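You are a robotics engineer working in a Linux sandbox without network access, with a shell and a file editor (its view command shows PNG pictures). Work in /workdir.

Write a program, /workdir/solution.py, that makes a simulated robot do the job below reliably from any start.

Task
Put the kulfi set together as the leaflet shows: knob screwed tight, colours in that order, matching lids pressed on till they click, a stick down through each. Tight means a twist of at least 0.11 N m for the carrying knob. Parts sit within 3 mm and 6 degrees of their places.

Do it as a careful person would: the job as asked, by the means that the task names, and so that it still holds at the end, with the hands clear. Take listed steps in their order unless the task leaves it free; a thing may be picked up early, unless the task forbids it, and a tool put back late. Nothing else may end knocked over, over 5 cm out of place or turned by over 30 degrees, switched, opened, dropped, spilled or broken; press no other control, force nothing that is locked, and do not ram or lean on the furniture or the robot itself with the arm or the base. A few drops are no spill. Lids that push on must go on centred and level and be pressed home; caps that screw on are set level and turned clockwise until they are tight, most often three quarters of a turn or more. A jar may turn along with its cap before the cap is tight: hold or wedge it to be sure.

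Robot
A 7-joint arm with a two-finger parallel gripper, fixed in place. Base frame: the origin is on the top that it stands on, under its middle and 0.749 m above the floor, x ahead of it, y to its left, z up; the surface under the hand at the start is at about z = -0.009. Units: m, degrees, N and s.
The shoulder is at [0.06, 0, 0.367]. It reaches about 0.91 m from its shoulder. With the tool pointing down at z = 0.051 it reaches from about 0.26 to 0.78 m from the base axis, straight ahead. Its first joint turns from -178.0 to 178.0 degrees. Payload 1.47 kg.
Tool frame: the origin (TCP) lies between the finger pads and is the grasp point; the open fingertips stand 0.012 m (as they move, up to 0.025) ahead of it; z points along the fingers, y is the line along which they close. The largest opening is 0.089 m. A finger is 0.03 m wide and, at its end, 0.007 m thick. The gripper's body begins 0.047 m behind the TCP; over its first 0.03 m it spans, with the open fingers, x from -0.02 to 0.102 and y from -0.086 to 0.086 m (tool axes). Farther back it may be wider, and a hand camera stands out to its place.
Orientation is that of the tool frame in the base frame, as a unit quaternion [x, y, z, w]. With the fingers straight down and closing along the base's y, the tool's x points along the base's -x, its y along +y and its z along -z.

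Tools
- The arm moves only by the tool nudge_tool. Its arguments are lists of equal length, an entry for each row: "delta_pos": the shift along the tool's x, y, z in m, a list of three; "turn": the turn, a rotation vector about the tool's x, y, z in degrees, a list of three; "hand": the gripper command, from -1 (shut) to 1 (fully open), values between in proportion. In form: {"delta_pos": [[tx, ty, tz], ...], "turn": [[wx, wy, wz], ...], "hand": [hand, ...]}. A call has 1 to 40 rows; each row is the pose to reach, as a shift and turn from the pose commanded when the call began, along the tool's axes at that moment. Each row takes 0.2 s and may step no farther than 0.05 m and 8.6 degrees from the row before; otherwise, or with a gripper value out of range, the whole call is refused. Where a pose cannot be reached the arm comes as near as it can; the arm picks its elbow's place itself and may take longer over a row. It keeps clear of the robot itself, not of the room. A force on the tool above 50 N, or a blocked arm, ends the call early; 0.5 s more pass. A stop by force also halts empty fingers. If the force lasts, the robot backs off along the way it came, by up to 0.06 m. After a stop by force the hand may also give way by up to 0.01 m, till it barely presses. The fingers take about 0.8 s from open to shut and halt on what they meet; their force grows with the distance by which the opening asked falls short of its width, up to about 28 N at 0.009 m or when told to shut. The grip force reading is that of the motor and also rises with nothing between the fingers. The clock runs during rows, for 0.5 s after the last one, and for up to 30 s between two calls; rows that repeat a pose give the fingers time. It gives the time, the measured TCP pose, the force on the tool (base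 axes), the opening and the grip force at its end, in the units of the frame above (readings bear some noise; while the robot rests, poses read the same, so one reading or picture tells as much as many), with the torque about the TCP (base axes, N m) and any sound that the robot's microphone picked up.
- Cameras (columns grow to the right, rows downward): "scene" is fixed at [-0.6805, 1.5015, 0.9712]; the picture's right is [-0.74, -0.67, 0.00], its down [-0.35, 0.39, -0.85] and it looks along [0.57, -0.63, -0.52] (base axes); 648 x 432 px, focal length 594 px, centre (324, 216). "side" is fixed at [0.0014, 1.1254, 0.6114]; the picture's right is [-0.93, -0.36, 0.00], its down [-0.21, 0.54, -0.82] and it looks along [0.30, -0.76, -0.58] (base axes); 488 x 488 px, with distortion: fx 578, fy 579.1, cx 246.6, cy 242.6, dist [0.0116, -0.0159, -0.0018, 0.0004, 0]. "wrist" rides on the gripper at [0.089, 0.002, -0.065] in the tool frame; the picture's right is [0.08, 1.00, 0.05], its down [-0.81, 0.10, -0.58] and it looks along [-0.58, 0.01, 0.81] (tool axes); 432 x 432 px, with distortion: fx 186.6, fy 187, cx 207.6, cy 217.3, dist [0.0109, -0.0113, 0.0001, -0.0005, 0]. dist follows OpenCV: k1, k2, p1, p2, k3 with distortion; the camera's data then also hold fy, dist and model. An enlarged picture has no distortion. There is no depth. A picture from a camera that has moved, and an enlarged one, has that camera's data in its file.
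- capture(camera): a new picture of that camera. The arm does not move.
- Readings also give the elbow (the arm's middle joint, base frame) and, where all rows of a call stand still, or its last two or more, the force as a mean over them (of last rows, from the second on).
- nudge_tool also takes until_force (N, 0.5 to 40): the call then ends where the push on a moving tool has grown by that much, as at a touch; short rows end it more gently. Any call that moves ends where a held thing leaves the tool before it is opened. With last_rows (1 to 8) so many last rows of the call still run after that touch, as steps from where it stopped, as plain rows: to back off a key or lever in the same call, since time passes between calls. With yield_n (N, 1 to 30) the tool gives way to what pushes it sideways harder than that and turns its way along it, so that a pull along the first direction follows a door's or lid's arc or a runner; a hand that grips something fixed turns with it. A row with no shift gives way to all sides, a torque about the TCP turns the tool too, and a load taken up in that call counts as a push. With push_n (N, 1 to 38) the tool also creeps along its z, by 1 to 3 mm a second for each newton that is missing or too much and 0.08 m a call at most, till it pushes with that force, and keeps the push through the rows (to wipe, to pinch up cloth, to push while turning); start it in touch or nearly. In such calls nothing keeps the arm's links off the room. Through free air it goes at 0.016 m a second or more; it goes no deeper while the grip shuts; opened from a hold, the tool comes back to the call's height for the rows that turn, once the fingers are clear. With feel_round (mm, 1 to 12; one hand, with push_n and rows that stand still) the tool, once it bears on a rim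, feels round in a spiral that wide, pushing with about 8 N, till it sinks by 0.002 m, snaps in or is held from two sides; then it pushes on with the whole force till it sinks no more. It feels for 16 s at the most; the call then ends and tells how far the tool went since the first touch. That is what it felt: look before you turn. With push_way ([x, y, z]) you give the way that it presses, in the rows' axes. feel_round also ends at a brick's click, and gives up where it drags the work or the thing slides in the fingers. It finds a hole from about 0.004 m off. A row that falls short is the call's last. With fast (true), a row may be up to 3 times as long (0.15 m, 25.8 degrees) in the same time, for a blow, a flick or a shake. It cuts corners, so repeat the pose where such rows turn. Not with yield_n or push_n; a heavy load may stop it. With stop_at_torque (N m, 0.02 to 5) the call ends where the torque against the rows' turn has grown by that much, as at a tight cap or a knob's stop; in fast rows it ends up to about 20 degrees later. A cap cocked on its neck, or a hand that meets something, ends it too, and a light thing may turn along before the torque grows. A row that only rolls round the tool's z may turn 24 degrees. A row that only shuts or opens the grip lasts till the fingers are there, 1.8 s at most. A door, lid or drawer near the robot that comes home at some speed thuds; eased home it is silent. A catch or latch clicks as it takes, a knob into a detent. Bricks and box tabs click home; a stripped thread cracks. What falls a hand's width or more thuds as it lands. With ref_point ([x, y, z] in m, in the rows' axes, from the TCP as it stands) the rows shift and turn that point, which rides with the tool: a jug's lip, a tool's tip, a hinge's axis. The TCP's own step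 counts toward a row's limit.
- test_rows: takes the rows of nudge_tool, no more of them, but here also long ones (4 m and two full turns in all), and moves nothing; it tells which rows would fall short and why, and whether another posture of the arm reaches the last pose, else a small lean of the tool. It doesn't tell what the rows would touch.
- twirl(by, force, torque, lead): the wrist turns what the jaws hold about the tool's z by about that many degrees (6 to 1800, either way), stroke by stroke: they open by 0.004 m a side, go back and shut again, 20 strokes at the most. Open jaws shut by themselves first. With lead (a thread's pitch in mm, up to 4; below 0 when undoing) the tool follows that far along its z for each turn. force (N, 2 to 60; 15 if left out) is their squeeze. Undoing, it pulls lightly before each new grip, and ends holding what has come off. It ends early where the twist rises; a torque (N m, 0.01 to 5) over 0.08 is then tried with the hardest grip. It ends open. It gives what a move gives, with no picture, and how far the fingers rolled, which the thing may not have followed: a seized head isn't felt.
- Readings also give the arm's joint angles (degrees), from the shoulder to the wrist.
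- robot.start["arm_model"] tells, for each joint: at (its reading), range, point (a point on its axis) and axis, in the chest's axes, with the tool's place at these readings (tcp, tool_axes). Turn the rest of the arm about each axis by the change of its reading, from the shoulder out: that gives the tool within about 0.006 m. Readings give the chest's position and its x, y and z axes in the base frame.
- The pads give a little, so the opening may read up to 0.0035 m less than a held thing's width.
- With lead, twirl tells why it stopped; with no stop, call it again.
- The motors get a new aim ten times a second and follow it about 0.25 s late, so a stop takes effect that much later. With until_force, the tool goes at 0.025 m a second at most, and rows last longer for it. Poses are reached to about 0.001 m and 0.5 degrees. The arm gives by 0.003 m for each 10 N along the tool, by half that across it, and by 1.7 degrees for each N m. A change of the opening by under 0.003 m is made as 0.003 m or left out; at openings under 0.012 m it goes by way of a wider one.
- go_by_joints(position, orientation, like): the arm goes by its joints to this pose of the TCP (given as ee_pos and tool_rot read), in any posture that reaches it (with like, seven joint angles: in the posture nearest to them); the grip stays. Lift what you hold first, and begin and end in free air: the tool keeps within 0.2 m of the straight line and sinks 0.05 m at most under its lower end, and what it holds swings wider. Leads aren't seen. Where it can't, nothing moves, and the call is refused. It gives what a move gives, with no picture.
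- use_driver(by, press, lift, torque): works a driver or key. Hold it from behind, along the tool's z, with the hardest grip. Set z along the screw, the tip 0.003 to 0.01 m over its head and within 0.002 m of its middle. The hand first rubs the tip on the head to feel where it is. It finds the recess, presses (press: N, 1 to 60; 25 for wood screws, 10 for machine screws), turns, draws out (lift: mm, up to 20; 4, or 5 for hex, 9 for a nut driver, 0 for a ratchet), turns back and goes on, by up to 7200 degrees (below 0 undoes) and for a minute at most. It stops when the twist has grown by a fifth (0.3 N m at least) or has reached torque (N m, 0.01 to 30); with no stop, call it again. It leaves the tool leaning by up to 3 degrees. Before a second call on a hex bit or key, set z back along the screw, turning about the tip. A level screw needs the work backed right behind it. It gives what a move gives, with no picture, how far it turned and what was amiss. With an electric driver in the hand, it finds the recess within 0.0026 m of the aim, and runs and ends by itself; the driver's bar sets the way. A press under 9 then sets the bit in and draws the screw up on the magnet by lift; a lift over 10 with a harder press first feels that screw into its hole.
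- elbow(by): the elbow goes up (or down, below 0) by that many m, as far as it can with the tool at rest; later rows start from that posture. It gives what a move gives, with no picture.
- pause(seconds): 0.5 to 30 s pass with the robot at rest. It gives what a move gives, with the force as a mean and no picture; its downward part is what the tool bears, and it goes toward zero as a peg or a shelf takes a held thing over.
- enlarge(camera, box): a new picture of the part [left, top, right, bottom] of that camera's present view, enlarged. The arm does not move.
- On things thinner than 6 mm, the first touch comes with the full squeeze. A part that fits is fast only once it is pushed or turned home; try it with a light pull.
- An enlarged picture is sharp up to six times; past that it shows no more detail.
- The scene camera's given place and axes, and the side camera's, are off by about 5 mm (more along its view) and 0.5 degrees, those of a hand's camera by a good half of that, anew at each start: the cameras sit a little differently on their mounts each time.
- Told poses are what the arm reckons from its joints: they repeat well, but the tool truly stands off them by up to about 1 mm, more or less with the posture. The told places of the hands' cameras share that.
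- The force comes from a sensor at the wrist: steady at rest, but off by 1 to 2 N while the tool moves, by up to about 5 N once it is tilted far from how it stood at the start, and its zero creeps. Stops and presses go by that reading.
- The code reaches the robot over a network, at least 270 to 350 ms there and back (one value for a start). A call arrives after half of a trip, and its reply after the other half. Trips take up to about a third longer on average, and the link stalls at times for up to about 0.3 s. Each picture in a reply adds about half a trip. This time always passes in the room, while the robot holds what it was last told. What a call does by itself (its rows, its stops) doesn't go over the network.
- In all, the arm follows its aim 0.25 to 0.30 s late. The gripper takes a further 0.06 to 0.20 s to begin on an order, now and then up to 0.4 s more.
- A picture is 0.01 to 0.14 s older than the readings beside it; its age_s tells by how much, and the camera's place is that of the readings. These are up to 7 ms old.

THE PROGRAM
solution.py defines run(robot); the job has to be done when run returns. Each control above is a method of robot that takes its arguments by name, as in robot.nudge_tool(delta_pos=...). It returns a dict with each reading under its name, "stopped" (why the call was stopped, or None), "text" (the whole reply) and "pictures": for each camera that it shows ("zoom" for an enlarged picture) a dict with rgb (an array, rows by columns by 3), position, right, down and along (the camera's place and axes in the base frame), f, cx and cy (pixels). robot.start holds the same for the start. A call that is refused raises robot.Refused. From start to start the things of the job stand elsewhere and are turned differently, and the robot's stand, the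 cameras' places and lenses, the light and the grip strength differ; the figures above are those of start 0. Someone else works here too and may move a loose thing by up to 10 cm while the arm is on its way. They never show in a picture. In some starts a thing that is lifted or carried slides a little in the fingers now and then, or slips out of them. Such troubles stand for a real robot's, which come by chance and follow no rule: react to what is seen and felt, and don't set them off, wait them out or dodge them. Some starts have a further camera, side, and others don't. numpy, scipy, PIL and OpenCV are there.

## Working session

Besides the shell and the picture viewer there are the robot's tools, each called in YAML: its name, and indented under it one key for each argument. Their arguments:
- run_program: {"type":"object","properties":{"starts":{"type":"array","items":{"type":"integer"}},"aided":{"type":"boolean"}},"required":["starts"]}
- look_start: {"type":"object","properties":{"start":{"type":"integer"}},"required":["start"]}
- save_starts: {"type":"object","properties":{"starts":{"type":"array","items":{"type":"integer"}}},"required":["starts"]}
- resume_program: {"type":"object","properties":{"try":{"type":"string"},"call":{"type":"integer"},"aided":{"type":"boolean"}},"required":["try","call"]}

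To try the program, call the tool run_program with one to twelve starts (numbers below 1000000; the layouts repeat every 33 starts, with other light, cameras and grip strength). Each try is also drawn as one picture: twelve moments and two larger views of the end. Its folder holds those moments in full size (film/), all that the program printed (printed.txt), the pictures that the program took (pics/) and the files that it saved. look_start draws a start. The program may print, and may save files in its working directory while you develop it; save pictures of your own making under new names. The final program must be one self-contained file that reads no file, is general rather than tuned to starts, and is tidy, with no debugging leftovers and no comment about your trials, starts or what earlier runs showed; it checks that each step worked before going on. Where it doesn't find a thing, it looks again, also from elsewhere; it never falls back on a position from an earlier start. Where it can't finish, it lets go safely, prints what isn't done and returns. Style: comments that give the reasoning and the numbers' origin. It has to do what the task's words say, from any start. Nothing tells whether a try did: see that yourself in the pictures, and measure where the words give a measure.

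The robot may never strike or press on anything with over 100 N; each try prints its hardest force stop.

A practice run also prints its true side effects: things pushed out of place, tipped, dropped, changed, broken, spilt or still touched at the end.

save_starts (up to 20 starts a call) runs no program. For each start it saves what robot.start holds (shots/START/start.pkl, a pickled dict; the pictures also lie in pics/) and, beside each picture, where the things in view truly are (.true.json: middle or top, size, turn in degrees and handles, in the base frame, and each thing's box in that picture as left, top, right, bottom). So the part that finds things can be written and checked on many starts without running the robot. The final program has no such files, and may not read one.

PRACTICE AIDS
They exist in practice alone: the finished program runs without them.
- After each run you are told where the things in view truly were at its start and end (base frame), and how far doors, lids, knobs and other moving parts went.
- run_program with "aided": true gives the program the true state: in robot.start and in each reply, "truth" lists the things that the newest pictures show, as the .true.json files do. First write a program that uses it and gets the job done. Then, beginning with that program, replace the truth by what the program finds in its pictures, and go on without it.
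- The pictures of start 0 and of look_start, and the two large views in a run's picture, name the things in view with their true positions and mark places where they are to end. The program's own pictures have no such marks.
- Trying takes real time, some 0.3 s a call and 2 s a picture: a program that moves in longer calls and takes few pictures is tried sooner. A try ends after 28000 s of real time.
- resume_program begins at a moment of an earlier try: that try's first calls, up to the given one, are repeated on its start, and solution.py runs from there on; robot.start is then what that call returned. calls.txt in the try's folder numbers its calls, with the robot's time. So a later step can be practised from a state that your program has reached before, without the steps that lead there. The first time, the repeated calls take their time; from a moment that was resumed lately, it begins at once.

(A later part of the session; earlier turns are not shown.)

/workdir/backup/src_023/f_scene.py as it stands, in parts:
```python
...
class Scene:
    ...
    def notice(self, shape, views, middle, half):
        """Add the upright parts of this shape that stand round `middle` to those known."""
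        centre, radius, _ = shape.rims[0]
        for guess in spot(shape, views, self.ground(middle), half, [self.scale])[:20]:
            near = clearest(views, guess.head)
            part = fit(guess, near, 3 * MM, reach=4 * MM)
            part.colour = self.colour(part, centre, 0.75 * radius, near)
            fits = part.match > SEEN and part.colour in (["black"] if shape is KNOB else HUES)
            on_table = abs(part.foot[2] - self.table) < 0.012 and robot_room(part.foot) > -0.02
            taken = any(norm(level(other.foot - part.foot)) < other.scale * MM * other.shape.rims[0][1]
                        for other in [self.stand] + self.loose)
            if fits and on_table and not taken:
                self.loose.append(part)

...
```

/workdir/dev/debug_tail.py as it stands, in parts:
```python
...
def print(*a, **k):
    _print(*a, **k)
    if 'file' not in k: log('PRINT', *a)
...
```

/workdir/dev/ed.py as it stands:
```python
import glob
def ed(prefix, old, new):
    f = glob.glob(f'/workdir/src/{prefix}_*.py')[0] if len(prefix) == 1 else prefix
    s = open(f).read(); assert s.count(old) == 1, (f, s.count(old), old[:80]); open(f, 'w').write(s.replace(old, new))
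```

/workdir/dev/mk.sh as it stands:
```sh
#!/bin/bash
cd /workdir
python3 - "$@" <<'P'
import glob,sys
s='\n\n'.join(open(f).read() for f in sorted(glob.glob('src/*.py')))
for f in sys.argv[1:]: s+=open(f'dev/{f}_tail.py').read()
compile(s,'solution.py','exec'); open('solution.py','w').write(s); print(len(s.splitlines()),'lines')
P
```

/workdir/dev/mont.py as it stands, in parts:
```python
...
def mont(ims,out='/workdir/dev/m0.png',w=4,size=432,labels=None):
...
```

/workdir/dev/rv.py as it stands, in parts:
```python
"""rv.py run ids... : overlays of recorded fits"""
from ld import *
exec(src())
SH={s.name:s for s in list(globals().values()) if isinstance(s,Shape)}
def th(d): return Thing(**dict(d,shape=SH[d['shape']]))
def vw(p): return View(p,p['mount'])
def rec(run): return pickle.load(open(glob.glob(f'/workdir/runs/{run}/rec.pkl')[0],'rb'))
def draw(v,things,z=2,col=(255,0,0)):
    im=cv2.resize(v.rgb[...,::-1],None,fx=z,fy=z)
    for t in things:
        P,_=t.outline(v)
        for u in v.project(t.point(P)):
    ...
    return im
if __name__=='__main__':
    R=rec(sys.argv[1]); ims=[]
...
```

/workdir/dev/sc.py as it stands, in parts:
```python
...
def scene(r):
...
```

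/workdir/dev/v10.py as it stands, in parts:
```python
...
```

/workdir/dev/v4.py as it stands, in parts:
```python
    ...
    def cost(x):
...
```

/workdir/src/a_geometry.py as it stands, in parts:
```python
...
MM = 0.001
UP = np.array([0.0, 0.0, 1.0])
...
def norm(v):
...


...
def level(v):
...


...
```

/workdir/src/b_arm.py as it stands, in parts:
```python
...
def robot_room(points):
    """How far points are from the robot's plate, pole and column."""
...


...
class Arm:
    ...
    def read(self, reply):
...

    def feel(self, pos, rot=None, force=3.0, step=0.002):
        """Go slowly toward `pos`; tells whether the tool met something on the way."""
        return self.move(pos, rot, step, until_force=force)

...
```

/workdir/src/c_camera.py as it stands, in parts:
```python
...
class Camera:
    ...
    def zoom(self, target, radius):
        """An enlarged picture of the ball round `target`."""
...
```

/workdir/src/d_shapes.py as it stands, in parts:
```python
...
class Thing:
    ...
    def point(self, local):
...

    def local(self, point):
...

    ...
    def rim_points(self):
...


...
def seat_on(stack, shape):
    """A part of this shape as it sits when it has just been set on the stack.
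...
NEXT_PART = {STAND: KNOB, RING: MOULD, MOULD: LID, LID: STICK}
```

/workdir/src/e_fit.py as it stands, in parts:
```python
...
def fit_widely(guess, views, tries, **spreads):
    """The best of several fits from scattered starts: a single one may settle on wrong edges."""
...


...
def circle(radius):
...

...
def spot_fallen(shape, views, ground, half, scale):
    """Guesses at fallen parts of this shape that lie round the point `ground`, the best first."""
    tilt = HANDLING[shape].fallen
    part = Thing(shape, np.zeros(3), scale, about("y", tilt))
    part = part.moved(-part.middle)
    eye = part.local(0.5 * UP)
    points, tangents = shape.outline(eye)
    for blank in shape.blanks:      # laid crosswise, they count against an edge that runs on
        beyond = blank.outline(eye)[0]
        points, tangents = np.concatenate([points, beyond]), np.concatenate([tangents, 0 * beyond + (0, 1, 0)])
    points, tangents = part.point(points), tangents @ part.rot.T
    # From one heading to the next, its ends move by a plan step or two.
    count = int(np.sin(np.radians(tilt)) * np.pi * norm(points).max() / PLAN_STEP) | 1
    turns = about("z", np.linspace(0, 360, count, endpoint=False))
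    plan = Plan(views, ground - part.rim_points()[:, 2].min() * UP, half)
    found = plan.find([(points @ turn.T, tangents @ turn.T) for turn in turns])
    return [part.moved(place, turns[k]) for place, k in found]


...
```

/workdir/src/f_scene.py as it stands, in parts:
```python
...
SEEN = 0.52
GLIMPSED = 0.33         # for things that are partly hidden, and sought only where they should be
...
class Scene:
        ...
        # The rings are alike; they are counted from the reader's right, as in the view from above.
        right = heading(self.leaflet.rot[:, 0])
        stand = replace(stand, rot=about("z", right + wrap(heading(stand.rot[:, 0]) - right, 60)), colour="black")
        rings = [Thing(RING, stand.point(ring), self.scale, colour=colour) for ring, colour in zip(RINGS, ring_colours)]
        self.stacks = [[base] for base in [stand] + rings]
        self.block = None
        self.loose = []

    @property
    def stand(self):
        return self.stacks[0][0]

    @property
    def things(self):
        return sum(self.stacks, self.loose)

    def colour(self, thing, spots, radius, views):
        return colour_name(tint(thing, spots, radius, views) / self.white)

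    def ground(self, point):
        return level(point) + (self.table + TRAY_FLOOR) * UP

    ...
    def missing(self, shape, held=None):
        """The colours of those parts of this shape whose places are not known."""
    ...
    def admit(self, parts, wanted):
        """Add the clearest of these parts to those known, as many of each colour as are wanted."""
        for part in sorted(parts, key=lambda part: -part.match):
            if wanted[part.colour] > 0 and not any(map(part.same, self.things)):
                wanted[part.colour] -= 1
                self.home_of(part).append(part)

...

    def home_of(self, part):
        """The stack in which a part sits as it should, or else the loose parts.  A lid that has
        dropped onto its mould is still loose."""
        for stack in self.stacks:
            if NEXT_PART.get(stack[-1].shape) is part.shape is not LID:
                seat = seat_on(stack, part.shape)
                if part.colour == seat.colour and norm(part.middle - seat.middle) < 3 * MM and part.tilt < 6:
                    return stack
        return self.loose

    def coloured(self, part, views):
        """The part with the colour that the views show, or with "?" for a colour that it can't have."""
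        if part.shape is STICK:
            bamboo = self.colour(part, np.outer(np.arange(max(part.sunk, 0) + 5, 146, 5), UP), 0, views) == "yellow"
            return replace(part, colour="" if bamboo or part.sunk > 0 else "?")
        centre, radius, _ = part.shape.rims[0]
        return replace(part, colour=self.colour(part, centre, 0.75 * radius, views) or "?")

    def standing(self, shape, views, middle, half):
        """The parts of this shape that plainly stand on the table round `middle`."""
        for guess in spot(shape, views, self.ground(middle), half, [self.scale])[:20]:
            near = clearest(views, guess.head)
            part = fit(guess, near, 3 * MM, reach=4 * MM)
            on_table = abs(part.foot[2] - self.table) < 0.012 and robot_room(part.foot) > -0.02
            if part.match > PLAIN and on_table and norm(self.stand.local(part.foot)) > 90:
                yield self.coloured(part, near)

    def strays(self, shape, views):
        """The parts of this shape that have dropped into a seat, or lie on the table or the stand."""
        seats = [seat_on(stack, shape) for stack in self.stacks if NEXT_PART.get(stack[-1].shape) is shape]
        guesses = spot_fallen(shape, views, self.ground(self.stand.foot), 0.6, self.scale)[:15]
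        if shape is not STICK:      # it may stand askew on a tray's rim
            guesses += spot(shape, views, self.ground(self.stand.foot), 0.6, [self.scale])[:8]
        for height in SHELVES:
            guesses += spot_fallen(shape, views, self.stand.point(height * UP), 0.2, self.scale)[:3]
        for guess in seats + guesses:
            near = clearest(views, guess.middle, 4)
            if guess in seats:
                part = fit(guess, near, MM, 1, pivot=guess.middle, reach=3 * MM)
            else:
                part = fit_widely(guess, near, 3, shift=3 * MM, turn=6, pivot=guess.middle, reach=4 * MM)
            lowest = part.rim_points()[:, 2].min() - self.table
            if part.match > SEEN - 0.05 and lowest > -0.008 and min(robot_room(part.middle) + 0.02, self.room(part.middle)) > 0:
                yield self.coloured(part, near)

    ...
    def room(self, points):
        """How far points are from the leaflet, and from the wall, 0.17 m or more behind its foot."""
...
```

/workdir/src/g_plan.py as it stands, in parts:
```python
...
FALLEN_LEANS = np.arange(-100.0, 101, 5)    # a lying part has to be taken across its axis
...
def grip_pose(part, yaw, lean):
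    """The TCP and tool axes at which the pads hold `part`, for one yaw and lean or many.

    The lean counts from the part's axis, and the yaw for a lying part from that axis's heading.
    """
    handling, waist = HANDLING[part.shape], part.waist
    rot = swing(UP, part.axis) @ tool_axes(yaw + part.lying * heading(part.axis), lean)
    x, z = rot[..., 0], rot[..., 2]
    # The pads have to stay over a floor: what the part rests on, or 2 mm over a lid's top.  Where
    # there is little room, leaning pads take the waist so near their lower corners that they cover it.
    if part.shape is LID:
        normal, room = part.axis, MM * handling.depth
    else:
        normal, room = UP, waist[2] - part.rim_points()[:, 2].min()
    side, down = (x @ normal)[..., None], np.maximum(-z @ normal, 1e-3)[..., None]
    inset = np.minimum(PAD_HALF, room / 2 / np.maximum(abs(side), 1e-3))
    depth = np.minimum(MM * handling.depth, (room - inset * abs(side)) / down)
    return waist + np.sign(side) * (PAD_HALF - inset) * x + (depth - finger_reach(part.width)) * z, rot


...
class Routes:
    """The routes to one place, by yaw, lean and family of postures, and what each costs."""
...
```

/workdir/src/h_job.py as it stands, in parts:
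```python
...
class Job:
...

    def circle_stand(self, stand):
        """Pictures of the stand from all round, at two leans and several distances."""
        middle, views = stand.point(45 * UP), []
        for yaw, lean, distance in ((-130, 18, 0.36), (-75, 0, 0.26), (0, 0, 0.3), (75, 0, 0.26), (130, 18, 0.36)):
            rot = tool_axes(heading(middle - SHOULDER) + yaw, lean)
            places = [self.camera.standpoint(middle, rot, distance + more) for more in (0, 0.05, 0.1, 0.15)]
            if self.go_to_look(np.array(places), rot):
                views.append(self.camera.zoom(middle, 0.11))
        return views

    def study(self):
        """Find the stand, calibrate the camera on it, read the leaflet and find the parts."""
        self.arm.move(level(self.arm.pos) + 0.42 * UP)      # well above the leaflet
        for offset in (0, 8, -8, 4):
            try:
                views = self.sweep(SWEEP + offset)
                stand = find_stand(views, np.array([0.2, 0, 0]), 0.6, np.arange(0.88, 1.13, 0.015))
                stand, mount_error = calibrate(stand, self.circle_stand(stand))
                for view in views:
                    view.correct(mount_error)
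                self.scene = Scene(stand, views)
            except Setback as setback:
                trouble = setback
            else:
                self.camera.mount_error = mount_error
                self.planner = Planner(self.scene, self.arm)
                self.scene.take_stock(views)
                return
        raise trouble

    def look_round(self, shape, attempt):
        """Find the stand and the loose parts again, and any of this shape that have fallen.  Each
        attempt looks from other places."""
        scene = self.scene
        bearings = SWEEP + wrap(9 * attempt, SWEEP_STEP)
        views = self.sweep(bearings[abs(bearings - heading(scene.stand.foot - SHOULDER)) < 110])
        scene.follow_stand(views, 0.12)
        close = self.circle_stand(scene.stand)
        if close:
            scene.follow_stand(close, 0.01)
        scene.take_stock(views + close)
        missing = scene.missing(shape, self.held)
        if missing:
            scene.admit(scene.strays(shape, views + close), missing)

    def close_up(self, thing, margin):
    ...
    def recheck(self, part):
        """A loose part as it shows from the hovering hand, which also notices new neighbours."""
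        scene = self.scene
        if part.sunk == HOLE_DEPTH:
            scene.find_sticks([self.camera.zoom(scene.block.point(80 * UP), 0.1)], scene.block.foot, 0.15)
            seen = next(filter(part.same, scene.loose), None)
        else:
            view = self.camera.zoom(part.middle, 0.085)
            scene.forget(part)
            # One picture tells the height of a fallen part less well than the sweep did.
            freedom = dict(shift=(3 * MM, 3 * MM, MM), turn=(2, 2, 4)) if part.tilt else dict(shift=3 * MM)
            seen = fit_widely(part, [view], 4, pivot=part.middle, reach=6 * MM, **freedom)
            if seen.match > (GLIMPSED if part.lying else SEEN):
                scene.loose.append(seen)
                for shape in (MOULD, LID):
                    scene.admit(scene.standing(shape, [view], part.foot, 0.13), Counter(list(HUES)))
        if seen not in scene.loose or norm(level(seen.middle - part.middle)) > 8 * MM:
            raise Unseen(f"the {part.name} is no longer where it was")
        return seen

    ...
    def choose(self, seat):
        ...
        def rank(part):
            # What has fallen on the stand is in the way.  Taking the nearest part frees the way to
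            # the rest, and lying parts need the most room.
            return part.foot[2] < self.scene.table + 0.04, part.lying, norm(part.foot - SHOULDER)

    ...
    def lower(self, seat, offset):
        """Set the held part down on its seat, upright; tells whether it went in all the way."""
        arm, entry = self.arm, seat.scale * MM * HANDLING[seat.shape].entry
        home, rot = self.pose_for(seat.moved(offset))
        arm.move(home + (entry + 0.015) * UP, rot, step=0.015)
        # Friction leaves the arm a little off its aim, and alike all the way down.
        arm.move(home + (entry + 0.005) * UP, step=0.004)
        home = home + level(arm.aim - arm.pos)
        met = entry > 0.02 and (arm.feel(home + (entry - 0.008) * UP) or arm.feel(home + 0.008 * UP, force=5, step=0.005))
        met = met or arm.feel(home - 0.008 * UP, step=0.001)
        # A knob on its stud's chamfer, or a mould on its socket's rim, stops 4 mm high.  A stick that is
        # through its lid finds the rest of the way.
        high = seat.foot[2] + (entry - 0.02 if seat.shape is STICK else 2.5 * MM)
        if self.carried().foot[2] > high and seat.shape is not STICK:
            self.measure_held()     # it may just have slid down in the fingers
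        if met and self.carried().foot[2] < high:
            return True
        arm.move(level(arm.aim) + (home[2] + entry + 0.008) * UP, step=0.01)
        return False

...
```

```bash
cd /workdir/dev; for r in 37 44 38 35 42; do echo == $r; grep -v REFUSED ../runs/030_start$r/log.txt | sed -n '/DROP stick/,/persist/p' | sed -n '/close op/,$p' | awk '1;/SETBACK|persist/{exit}' | grep -v "approach at" | cut -c1-150; done; grep -hE "approach> .* lean -?([4-9][0-9]|100) " ../runs/030*/log.txt | wc -l;  for r in 44 38 35 42; do echo == $r; grep -v REFUSED ../runs/030_start$r/log.txt | sed -n '/DROP stick/,$p' | sed -nE '/lean -?([6-9][0-9]|100) /,$p' | grep -E "lower|inspect|SETB|straddle|recheck stick .*d\(" | cut -c1-120; done
```

```text
== 37
[1054 1879s] close opening 5.2 of 5.2 held [ -0.1  -0.7 162.2] F [-0.6 -0.6  0.9] q [  22.   53.   10.   64.   -9.   63. -138.]
[1054 1879s] approach> grip [474.1  13.8 176.1] yaw 138 lean -0 q [  -9.  -12.   10.  122.    2.   70. -140.]
[1060 1888s]   #113 measure_set_down pink lid [473.8  14.1 106.9] tilt 0.4 m 0.76 d(tool) [0.4 0.1 0.2] turn [ 0.2  0.4 -0. ]
[1063 1892s]   #114 heldstick stick [474.2  14.  151.3] tilt 0.1 m 0.67 dfoot(tool) [ 0.3  0.9 -0. ] turn [-0.2  0.1  0. ]
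[1068 1906s] lower True off [0. 0. 0.] foot-seat [ 0.2 -0.2 -1.1] F [0.  0.  0.3] q [  -8.    5.   10.  140.   -2.   36. -137.]
[1071 1912s]   #115 measure_inspect stick [471.7  14.9  13.6] tilt 0.7 m 0.72 d(tool) [ 0.4 -0.4 -0.1] turn [ 0.1  0.7 -0. ]
[1071 1912s] persist> ======== yellow stick r 0.417 real 2352
== 44
[722 1420s] close opening 5.3 of 4.9 held [ -1.2   0.2 153.9] F [-0.2  0.6  0.4] q [  42.   43.   18.   86.  -12.   56. -138.]
[722 1420s] approach> grip [233.7 265.9 165.4] yaw 143 lean 0 q [  64.  -31.   -6.  139.   -3.   72. -140.]
[728 1429s]   #89 measure_set_down green lid [234.1 265.4  98.8] tilt 0.6 m 0.82 d(tool) [-0.4 -0.6  0.6] turn [-0.2  0.5 -0. ]
[731 1434s]   #90 heldstick stick [233.8 265.5 142. ] tilt 0.3 m 0.69 dfoot(tool) [ 0.2 -0.3  0. ] turn [-0.   0.1  0. ]
[736 1447s] lower True off [0. 0. 0.] foot-seat [-0.3  0.7 -0.6] F [ 0.1 -0.3  0.8] q [  64.  -10.   -8.  159.   -2.   31. -142.]
[739 1453s]   #91 measure_inspect stick [231.3 265.1  10.9] tilt 0.9 m 0.77 d(tool) [ 0.6  0.3 -0.2] turn [-0.2  0.9  0. ]
[739 1453s] persist> ======== yellow stick r 0.321 real 1729
== 38
== 35
[899 1718s] close opening 4.9 of 4.7 held [ 12.1  -0.4 149.5] F [-0.6  0.6 -0.6] q [ 57.  24.  -6. 116.   4.  41.  -2.]
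[899 1718s] approach> grip [267.7 157.9 161.9] yaw 3 lean -5 q [ 42. -39.  -4. 144.  -2.  80.   0.]
[905 1728s]   #88 measure_set_down pink lid [266.7 156.2  96.7] tilt 0.4 m 0.77 d(tool) [-0.2  0.6  0.7] turn [-0.2  0.3  0. ]
[908 1733s]   #89 heldstick stick [265.8 156.  139.4] tilt 0.4 m 0.63 dfoot(tool) [-0.6  0.2  0.6] turn [ 0.  -0.3  0. ]
[913 1747s] lower True off [0. 0. 0.] foot-seat [-0.2  0.5 -1.4] F [-0.3  0.   0.7] q [ 41. -18.  -5. 166.  -3.  37.  -1.]
[916 1753s]   #90 measure_inspect stick [267.3 156.4  11.5] tilt 0.5 m 0.83 d(tool) [-0.5 -0.1 -0.2] turn [-0.2  0.5  0. ]
[916 1753s] persist> ======== green stick r 0.314 real 2117
== 42
[949 1861s] close opening 5.3 of 4.8 held [ 11.3  -0.1 153.2] F [-0.2  1.2 -1. ] q [ 44.  23.   4. 117.  -4.  47.  31.]
[949 1861s] approach> grip [303.7  70.2 159.9] yaw 4 lean -5 q [ 23. -41.  -5. 145.  -3.  81.   0.]
[955 1870s]   #84 measure_set_down yellow lid [302.   69.8  94. ] tilt 0.1 m 0.82 d(tool) [-0.1 -0.2  0. ] turn [-0.1 -0.1  0. ]
[958 1875s]   #85 heldstick stick [302.6  69.2 137.7] tilt 0.4 m 0.59 dfoot(tool) [-0.   0.7 -0.5] turn [-0.2 -0.  -0. ]
[963 1889s] lower True off [0. 0. 0.] foot-seat [-0.1  0.7 -1.5] F [ 0.  -0.2  0.2] q [ 22. -19.  -6. 167.  -3.  37.  -2.]
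[966 1895s]   #86 measure_inspect stick [303.1  70.5   6. ] tilt 0.4 m 0.79 d(tool) [0.3 0.4 0.1] turn [ 0.2  0.4 -0. ]
[966 1895s] persist> ======== pink stick r 0.262 real 2339
6
== 44
[853 1672s]   #108 recheck stick [295.9 386.   17.2] tilt 95.5 m 0.82 d(tool) [-0.9 -0.4  1.4] turn [ 0.2 -1.4  0.5]
[855 1674s]   #109 measure_straddle stick [296.1 385.6  17.6] tilt 95.6 m 0.82 d(tool) [-0.5 -0.1 -0.1] turn [ 0. -0.  0
[870 1716s] lower True off [0. 0. 0.] foot-seat [ 0.1 -0.  -2.7] F [-0.2  0.2  0.8] q [ 86.  81. -45.  54.   2. 120. 135
[877 1729s]   #110 measure_inspect stick [352.6 317.   11.7] tilt 0.9 m 0.80 d(tool) [-0.6 -0.  -0.5] turn [ 0.1  0.9 -0
== 38
== 35
== 42
```

```bash
cd /workdir/dev; grep -v REFUSED ../runs/030_start37/log.txt | sed -n '/^\[110[0-9]/,/^\[1165/p' | grep -v "approach at" | cut -c1-150; grep -v REFUSED ../runs/030_start37/log.txt | grep -A1 "^\[1165"| cut -c1-150; cat > f2.py <<'P'
from sc import *
import os
d='/workdir/runs/030_start37/'; print(os.listdir(d), os.listdir(d+'film'))
R=rec('030_start37'); mont([draw(vw(R[k]['view']),[th(R[k]['seen'])]) for k in (121,122)],w=2,size=600)
P
python3 f2.py
```

```text
[1100 1967s] approach> grip [502.  234.7  43.9] yaw -28 lean 80 q [ 50.   7. -20. 103.  -3.  72. -70.]
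[1104 1974s]   #120 recheck stick [532.7  93.7  17.6] tilt 87.9 m 0.74 d(tool) [1.6 2.1 3.2] turn [-0.  -2.3 -0.3]
[1104 1974s] recheck stick [532.7  93.7  17.6] tilt 87.9 m 0.74
[1106 1976s]   #121 measure_straddle stick [532.4  93.9  14. ] tilt 86.7 m 0.76 d(tool) [ 0.1 -0.2  0.2] turn [0.  1.2 0. ]
[1108 1987s] close opening 5.2 of 5.2 held [-142.1    0.2   41.1] F [-0.5 -0.7  1. ] q [ 46.  40. -15. 117.   5.  28. -72.]
[1108 1987s] approach> grip [508.7  94.4 161.2] yaw -132 lean 80 q [ 55.  60. -46.  61. -22. 127. 120.]
[1121 2013s] lower False off [0. 0. 0.] foot-seat [ -0.1   0.4 126.1] F [ 0.5  0.2 -0.2] q [ 55.  64. -44.  65. -17. 122. 126.]
[1129 2027s] lower False off [0. 0. 0.] foot-seat [  0.2   0.6 126.2] F [-0.3  0.1 -0.4] q [ 55.  64. -44.  65. -17. 122. 126.]
[1134 2035s] lower False off [1.5 2.6 0. ] foot-seat [  1.7   3.4 126.2] F [-0.4  0.1  0. ] q [ 54.  65. -44.  63. -17. 122. 126.]
[1139 2043s] lower False off [-1.5 -2.6  0. ] foot-seat [ -1.4  -2.3 126.2] F [-0.4  0.1 -0.5] q [ 55.  64. -44.  66. -17. 121. 126.]
[1144 2051s] lower False off [3. 0. 0.] foot-seat [  3.    0.2 126.5] F [-0.3 -0.  -0.1] q [ 54.  65. -44.  64. -17. 122. 126.]
[1149 2059s] lower False off [-3.  0.  0.] foot-seat [ -2.9  -0.3 126.4] F [-0.   0.2 -0.3] q [ 55.  64. -44.  66. -17. 122. 126.]
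[1154 2066s] lower False off [-1.5  2.6  0. ] foot-seat [ -0.6   3.  126.4] F [-0.   0.1 -0.2] q [ 55.  65. -44.  64. -17. 122. 126.]
[1158 2076s] lower True off [ 1.5 -2.6  0. ] foot-seat [ 1.4 -2.8 25.6] F [-0.3  0.7 -0.2] q [ 51.  75. -40.  60. -11. 118. 132.]
[1159 2078s] approach> grip [499.6  78.7 176.4] yaw -130 lean 0 q [  8.  -6.   2. 116.   0.  70. 130.]
[1165 2088s]   #122 measure_inspect stick [499.4  80.5  14.3] tilt 0.0 m -0.01 d(tool) [-1.5  1.1 -0.3] turn [0. 0. 0.]
[1165 2088s]   #122 measure_inspect stick [499.4  80.5  14.3] tilt 0.0 m -0.01 d(tool) [-1.5  1.1 -0.3] turn [0. 0. 0.]
[1165 2088s] SETBACK Unseen the stick is not where it should be
[1207 2136s] follow_stand black stand [431.5  65.9   0.3] tilt 0.0 m 0.76 yaw -110.4
['log.txt', 'film', 'calls.txt', 'solution.py', 'rec.pkl', 'printed.txt', 'pics', 'film.png'] ['02_125s.png', '08_1379s.png', '01_47s.png', '10_2093s.png', '09_1697s.png', '00_0s.png', '03_203s.png', '11_2472s.png', '07_1108s.png', '05_600s.png', '06_852s.png', '04_344s.png']
```

View /workdir/dev/m0.png

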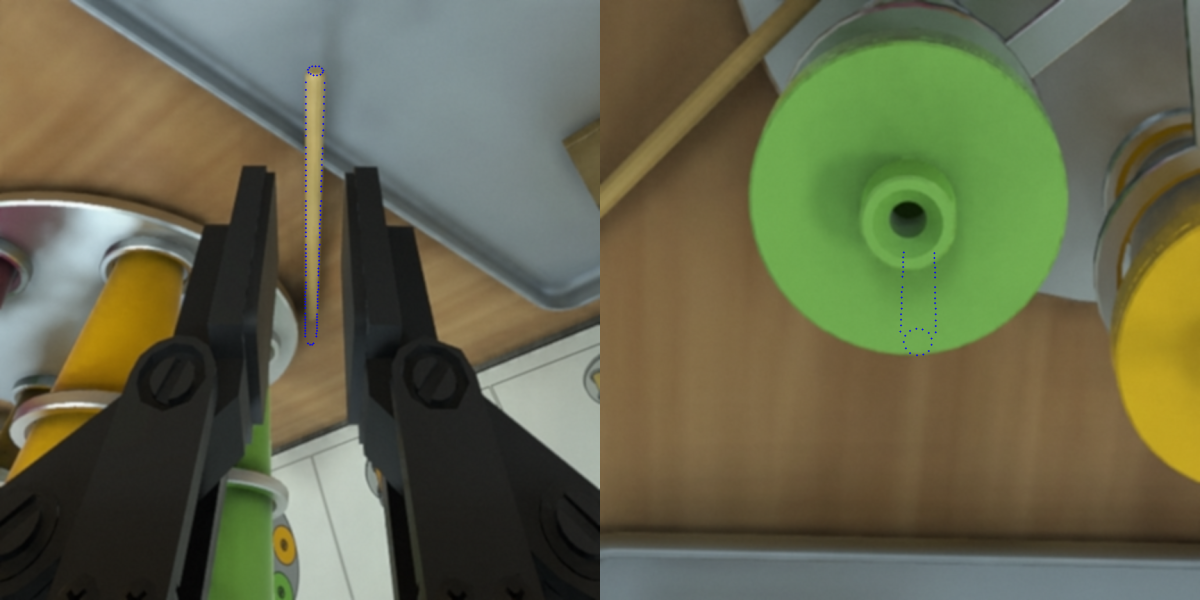

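```bash
cd /workdir/dev; cat >> v10.py <<'P'
    for st in S.stacks[1:]:
        if NEXT_PART.get(st[-1].shape) is shape:
            c=Routes(P,seat_on(st,shape),FALLEN_LEANS,True).cost.min(-1).min(0); print(st[0].colour,st[0].foot*1000,[int(l) for l,x in zip(FALLEN_LEANS.tolist(),c) if x>=1000])
P
python3 v10.py 030_start34 mould 11; python3 v10.py 030_start42 mould 9; python3 v10.py 030_start35 mould 29
```

```text
11 Counter({'pink': 1})
    pink mould [325.7 240.2   5.8] tilt 84.2 hd -3 m 0.81
    ? mould [-285.3  405.8    8.7] tilt 84.2 hd -90 m 0.55
    ? mould [-266.4  212.8   14.7] tilt 88.2 hd 101 m 0.66
    black mould [ -86.1 -456.4   17.2] tilt 91.1 hd 85 m 0.50
    black mould [324.4 238.6 108.3] tilt 77.5 hd 7 m 0.47
    black mould [322.2 233.3 124.6] tilt 77.5 hd 7 m 0.47
pink mould [325.7 240.2   5.8] tilt 84.2 hd -3 m 0.81
0 {55: 1250, 60: 1211, 65: 1194, 70: 1159, 75: 1126, 80: 1094, 85: 1066, 90: 1042, 95: 1023, 100: 1010}
1 {-100: 4, -95: 4, -90: 3, -85: 3, -80: 3, -75: 1006, -70: 1015, -65: 1029, -60: 1045, -55: 1100}
pink [293.   56.   -8.5] [-100, -95, -90, -85, -80, -75, 90, 95, 100]
green [349.1  87.5  -8.5] [-100, -95, -90, -85, -80, -75, 90, 95, 100]
yellow [349.8 151.9  -8.5] [-100, -95, -90, -85, -80, -75, 90, 95, 100]
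pink [294.4 184.7  -8.5] [-100, -95, -90, -85, -80, -75, 90, 95, 100]
green [238.3 153.2  -8.5] [-100, -95, -90, -85, -80, -75, 80, 85, 90, 95, 100]
yellow [237.6  88.8  -8.5] [-100, -95, -90, -85, -80, -75, 90, 95, 100]
9 Counter({'yellow': 1})
    yellow mould [265.3 340.3  13.1] tilt 72.4 hd 34 m 0.61
    ? mould [-233.9  242.7   15.8] tilt 87.9 hd 89 m 0.51
    ? mould [-245.3  439.    17.2] tilt 89.6 hd -81 m 0.55
    black mould [-258.4   97.9   17.3] tilt 89.0 hd -19 m 0.51
    yellow mould [391.3 440.7  23.6] tilt 91.5 hd -96 m 0.54
yellow mould [265.3 340.3  13.1] tilt 72.4 hd 34 m 0.61
0 {40: 1062, 45: 1065, 50: 1062, 55: 1049, 60: 1047, 65: 1033, 70: 1032, 75: 1033, 80: 1032, 85: 1018, 90: 1013, 95: 1015, 100: 1021}
1 {-100: 1017, -95: 1015, -90: 1013, -85: 1017, -80: 1032, -75: 1033, -70: 1033, -65: 1033, -60: 1047, -55: 1049, -50: 1062, -45: 1065, -40: 1062}
yellow [301.6  70.   -7. ] [-100, -95, -90, -85, -80, -75, 90, 95, 100]
pink [361.1  95.9  -7. ] [-100, -95, -90, -85, -80, -75, 90, 95, 100]
green [368.5 160.5  -7. ] [-100, -95, -90, -85, -80, -75, 90, 95, 100]
yellow [316.2 199.1  -7. ] [-100, -95, -90, -85, -80, -75, 80, 85, 90, 95, 100]
pink [256.7 173.1  -7. ] [-100, -95, -90, -85, -80, -75, 80, 85, 90, 95, 100]
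green [249.3 108.6  -7. ] [-100, -95, -90, -85, -80, -75, 90, 95, 100]
29 Counter({'pink': 1})
    ? mould [-226.9  246.4   23. ] tilt 89.4 hd 89 m 0.57
    black mould [ -81.9 -439.    24.5] tilt 90.7 hd 81 m 0.49
    black mould [ -56.4 -248.7   19.6] tilt 87.0 hd -98 m 0.58
    ? mould [-238.2  356.9   30.6] tilt 97.8 hd 9 m 0.56
    black mould [-254.4  110.5   25. ] tilt 88.9 hd -20 m 0.50
pink [392.3 151.5  -0.7] [-100, -95, -90, -85, -80, -75, -70, 70, 75, 80, 85, 90, 95, 100]
yellow [362.8 207.3  -0.7] [-100, -95, -90, -85, -80, -75, -70, 90, 95, 100]
yellow [295.6 100.4  -0.7] [-100, -95, -90, -85, -80, -75, -70, 90, 95, 100]
```

```bash
cd /workdir/dev; python3 - <<'P'
from ed import ed
ed('f','''                self.home_of(part).append(part)''','''                self.loose.append(part)''')
s=open('/workdir/src/f_scene.py').read()
a=s.index('    def home_of'); b=s.index('    def coloured')
s=s[:a]+'''    def over_stand(self, part):
        return norm(level(self.stand.local(part.middle))) < 90

'''+s[b:]
open('/workdir/src/f_scene.py','w').write(s)
ed('f','''on_table and norm(self.stand.local(part.foot)) > 90:''','''on_table and not self.over_stand(part):''')
ed('f','''            lowest = part.rim_points()[:, 2].min() - self.table
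            if part.match > SEEN - 0.05 and lowest > -0.008 and min(robot_room(part.middle) + 0.02, self.room(part.middle)) > 0:
                yield self.coloured(part, near)''','''            # What shows under the rings is a reflection in the stand's foot.
            floor = self.table + (0.05 if self.over_stand(part) and guess not in seats else -0.008)
            in_the_open = min(robot_room(part.middle) + 0.02, self.room(part.middle), part.bottom - floor) > 0
            if part.match > SEEN - 0.05 and in_the_open and not any(map(part.same, self.things)):
                yield self.coloured(part, near)''')
ed('d','''    @property
    def tilt(self):''','''    @property
    def bottom(self):
        return self.rim_points()[:, 2].min()

    @property
    def tilt(self):''')
ed('e','ground - part.rim_points()[:, 2].min() * UP','ground - part.bottom * UP')
ed('g','waist[2] - part.rim_points()[:, 2].min()','waist[2] - part.bottom')
ed('h','''    def circle_stand(self, stand):
        """Pictures of the stand from all round, at two leans and several distances."""
        middle, views = stand.point(45 * UP), []
''','''    def circle(self, middle, radius):
        """Pictures of a place from all round, at two leans and several distances."""
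        views = []
''')
ed('h','self.camera.zoom(middle, 0.11))','self.camera.zoom(middle, radius))')
ed('h','self.circle_stand(stand))','self.circle(stand.point(45 * UP), 0.11))')
ed('h','self.circle_stand(scene.stand)','self.circle(scene.stand.point(45 * UP), 0.11)')
ed('h','''        if missing:
            scene.admit(scene.strays(shape, views + close), missing)
''','''        strays = [part for part in scene.strays(shape, views + close) if missing[part.colour]] if missing else []
        # It takes close views from the side to tell the slope at which a part lies.
        for part in sorted(strays, key=lambda part: -part.match)[:3]:
            close = missing[part.colour] and self.circle(part.middle, 0.09)
            if close:
                part = fit_widely(part, close, 4, shift=2 * MM, turn=3, pivot=part.middle, reach=4 * MM)
                if part.match > SEEN - 0.05:
                    scene.admit([scene.coloured(part, close)], missing)
''')
ed('h','''            # One picture tells the height of a fallen part less well than the sweep did.
            freedom = dict(shift=(3 * MM, 3 * MM, MM), turn=(2, 2, 4)) if part.tilt else dict(shift=3 * MM)
            seen = fit_widely(part, [view], 4, pivot=part.middle, reach=6 * MM, **freedom)
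            if seen.match > (GLIMPSED if part.lying else SEEN):''','''            # The height and slope of a fallen part are known better than one picture tells them.
            freedom = dict(shift=(3 * MM, 3 * MM, 0), turn=(0, 0, 4)) if part.tilt else dict(shift=3 * MM)
            seen = fit_widely(part, [view], 4, pivot=part.middle, reach=6 * MM, **freedom)
            if seen.match > (GLIMPSED if part.tilt else SEEN):''')
ed('h','return part.foot[2] < self.scene.table + 0.04, part.lying,','return not self.scene.over_stand(part), part.lying,')
ed('h','''        met = entry > 0.02 and (arm.feel(home + (entry - 0.008) * UP) or arm.feel(home + 0.008 * UP, force=5, step=0.005))
        met = met or arm.feel(home - 0.008 * UP, step=0.001)''','''        met = entry > 0.02 and (arm.feel(home + (entry - 0.014) * UP) or arm.feel(home + 0.008 * UP, force=5, step=0.005))
        met = met or arm.feel(home - 0.008 * UP)''')
ed('b','force=3.0, step=0.002','force=3.0, step=0.001')
P
grep -n "feel(" ../src/*.py; ./mk.sh debug
```

```text
../src/b_arm.py:187:    def feel(self, pos, rot=None, force=3.0, step=0.001):
../src/h_job.py:216:        met = arm.feel(pos - part.lying * 3 * MM * UP, force=5, step=0.001 if part.lying else 0.005)
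../src/h_job.py:271:        self.arm.feel(pos - 0.005 * UP)
../src/h_job.py:283:        met = entry > 0.02 and (arm.feel(home + (entry - 0.014) * UP) or arm.feel(home + 0.008 * UP, force=5, step=0.005))
../src/h_job.py:284:        met = met or arm.feel(home - 0.008 * UP)
../src/h_job.py:306:            arm.feel(*self.pose_for(seat.moved(MM * (seat.scale * handling.entry + 20) * UP)), force=5, step=0.005)
1733 lines
```

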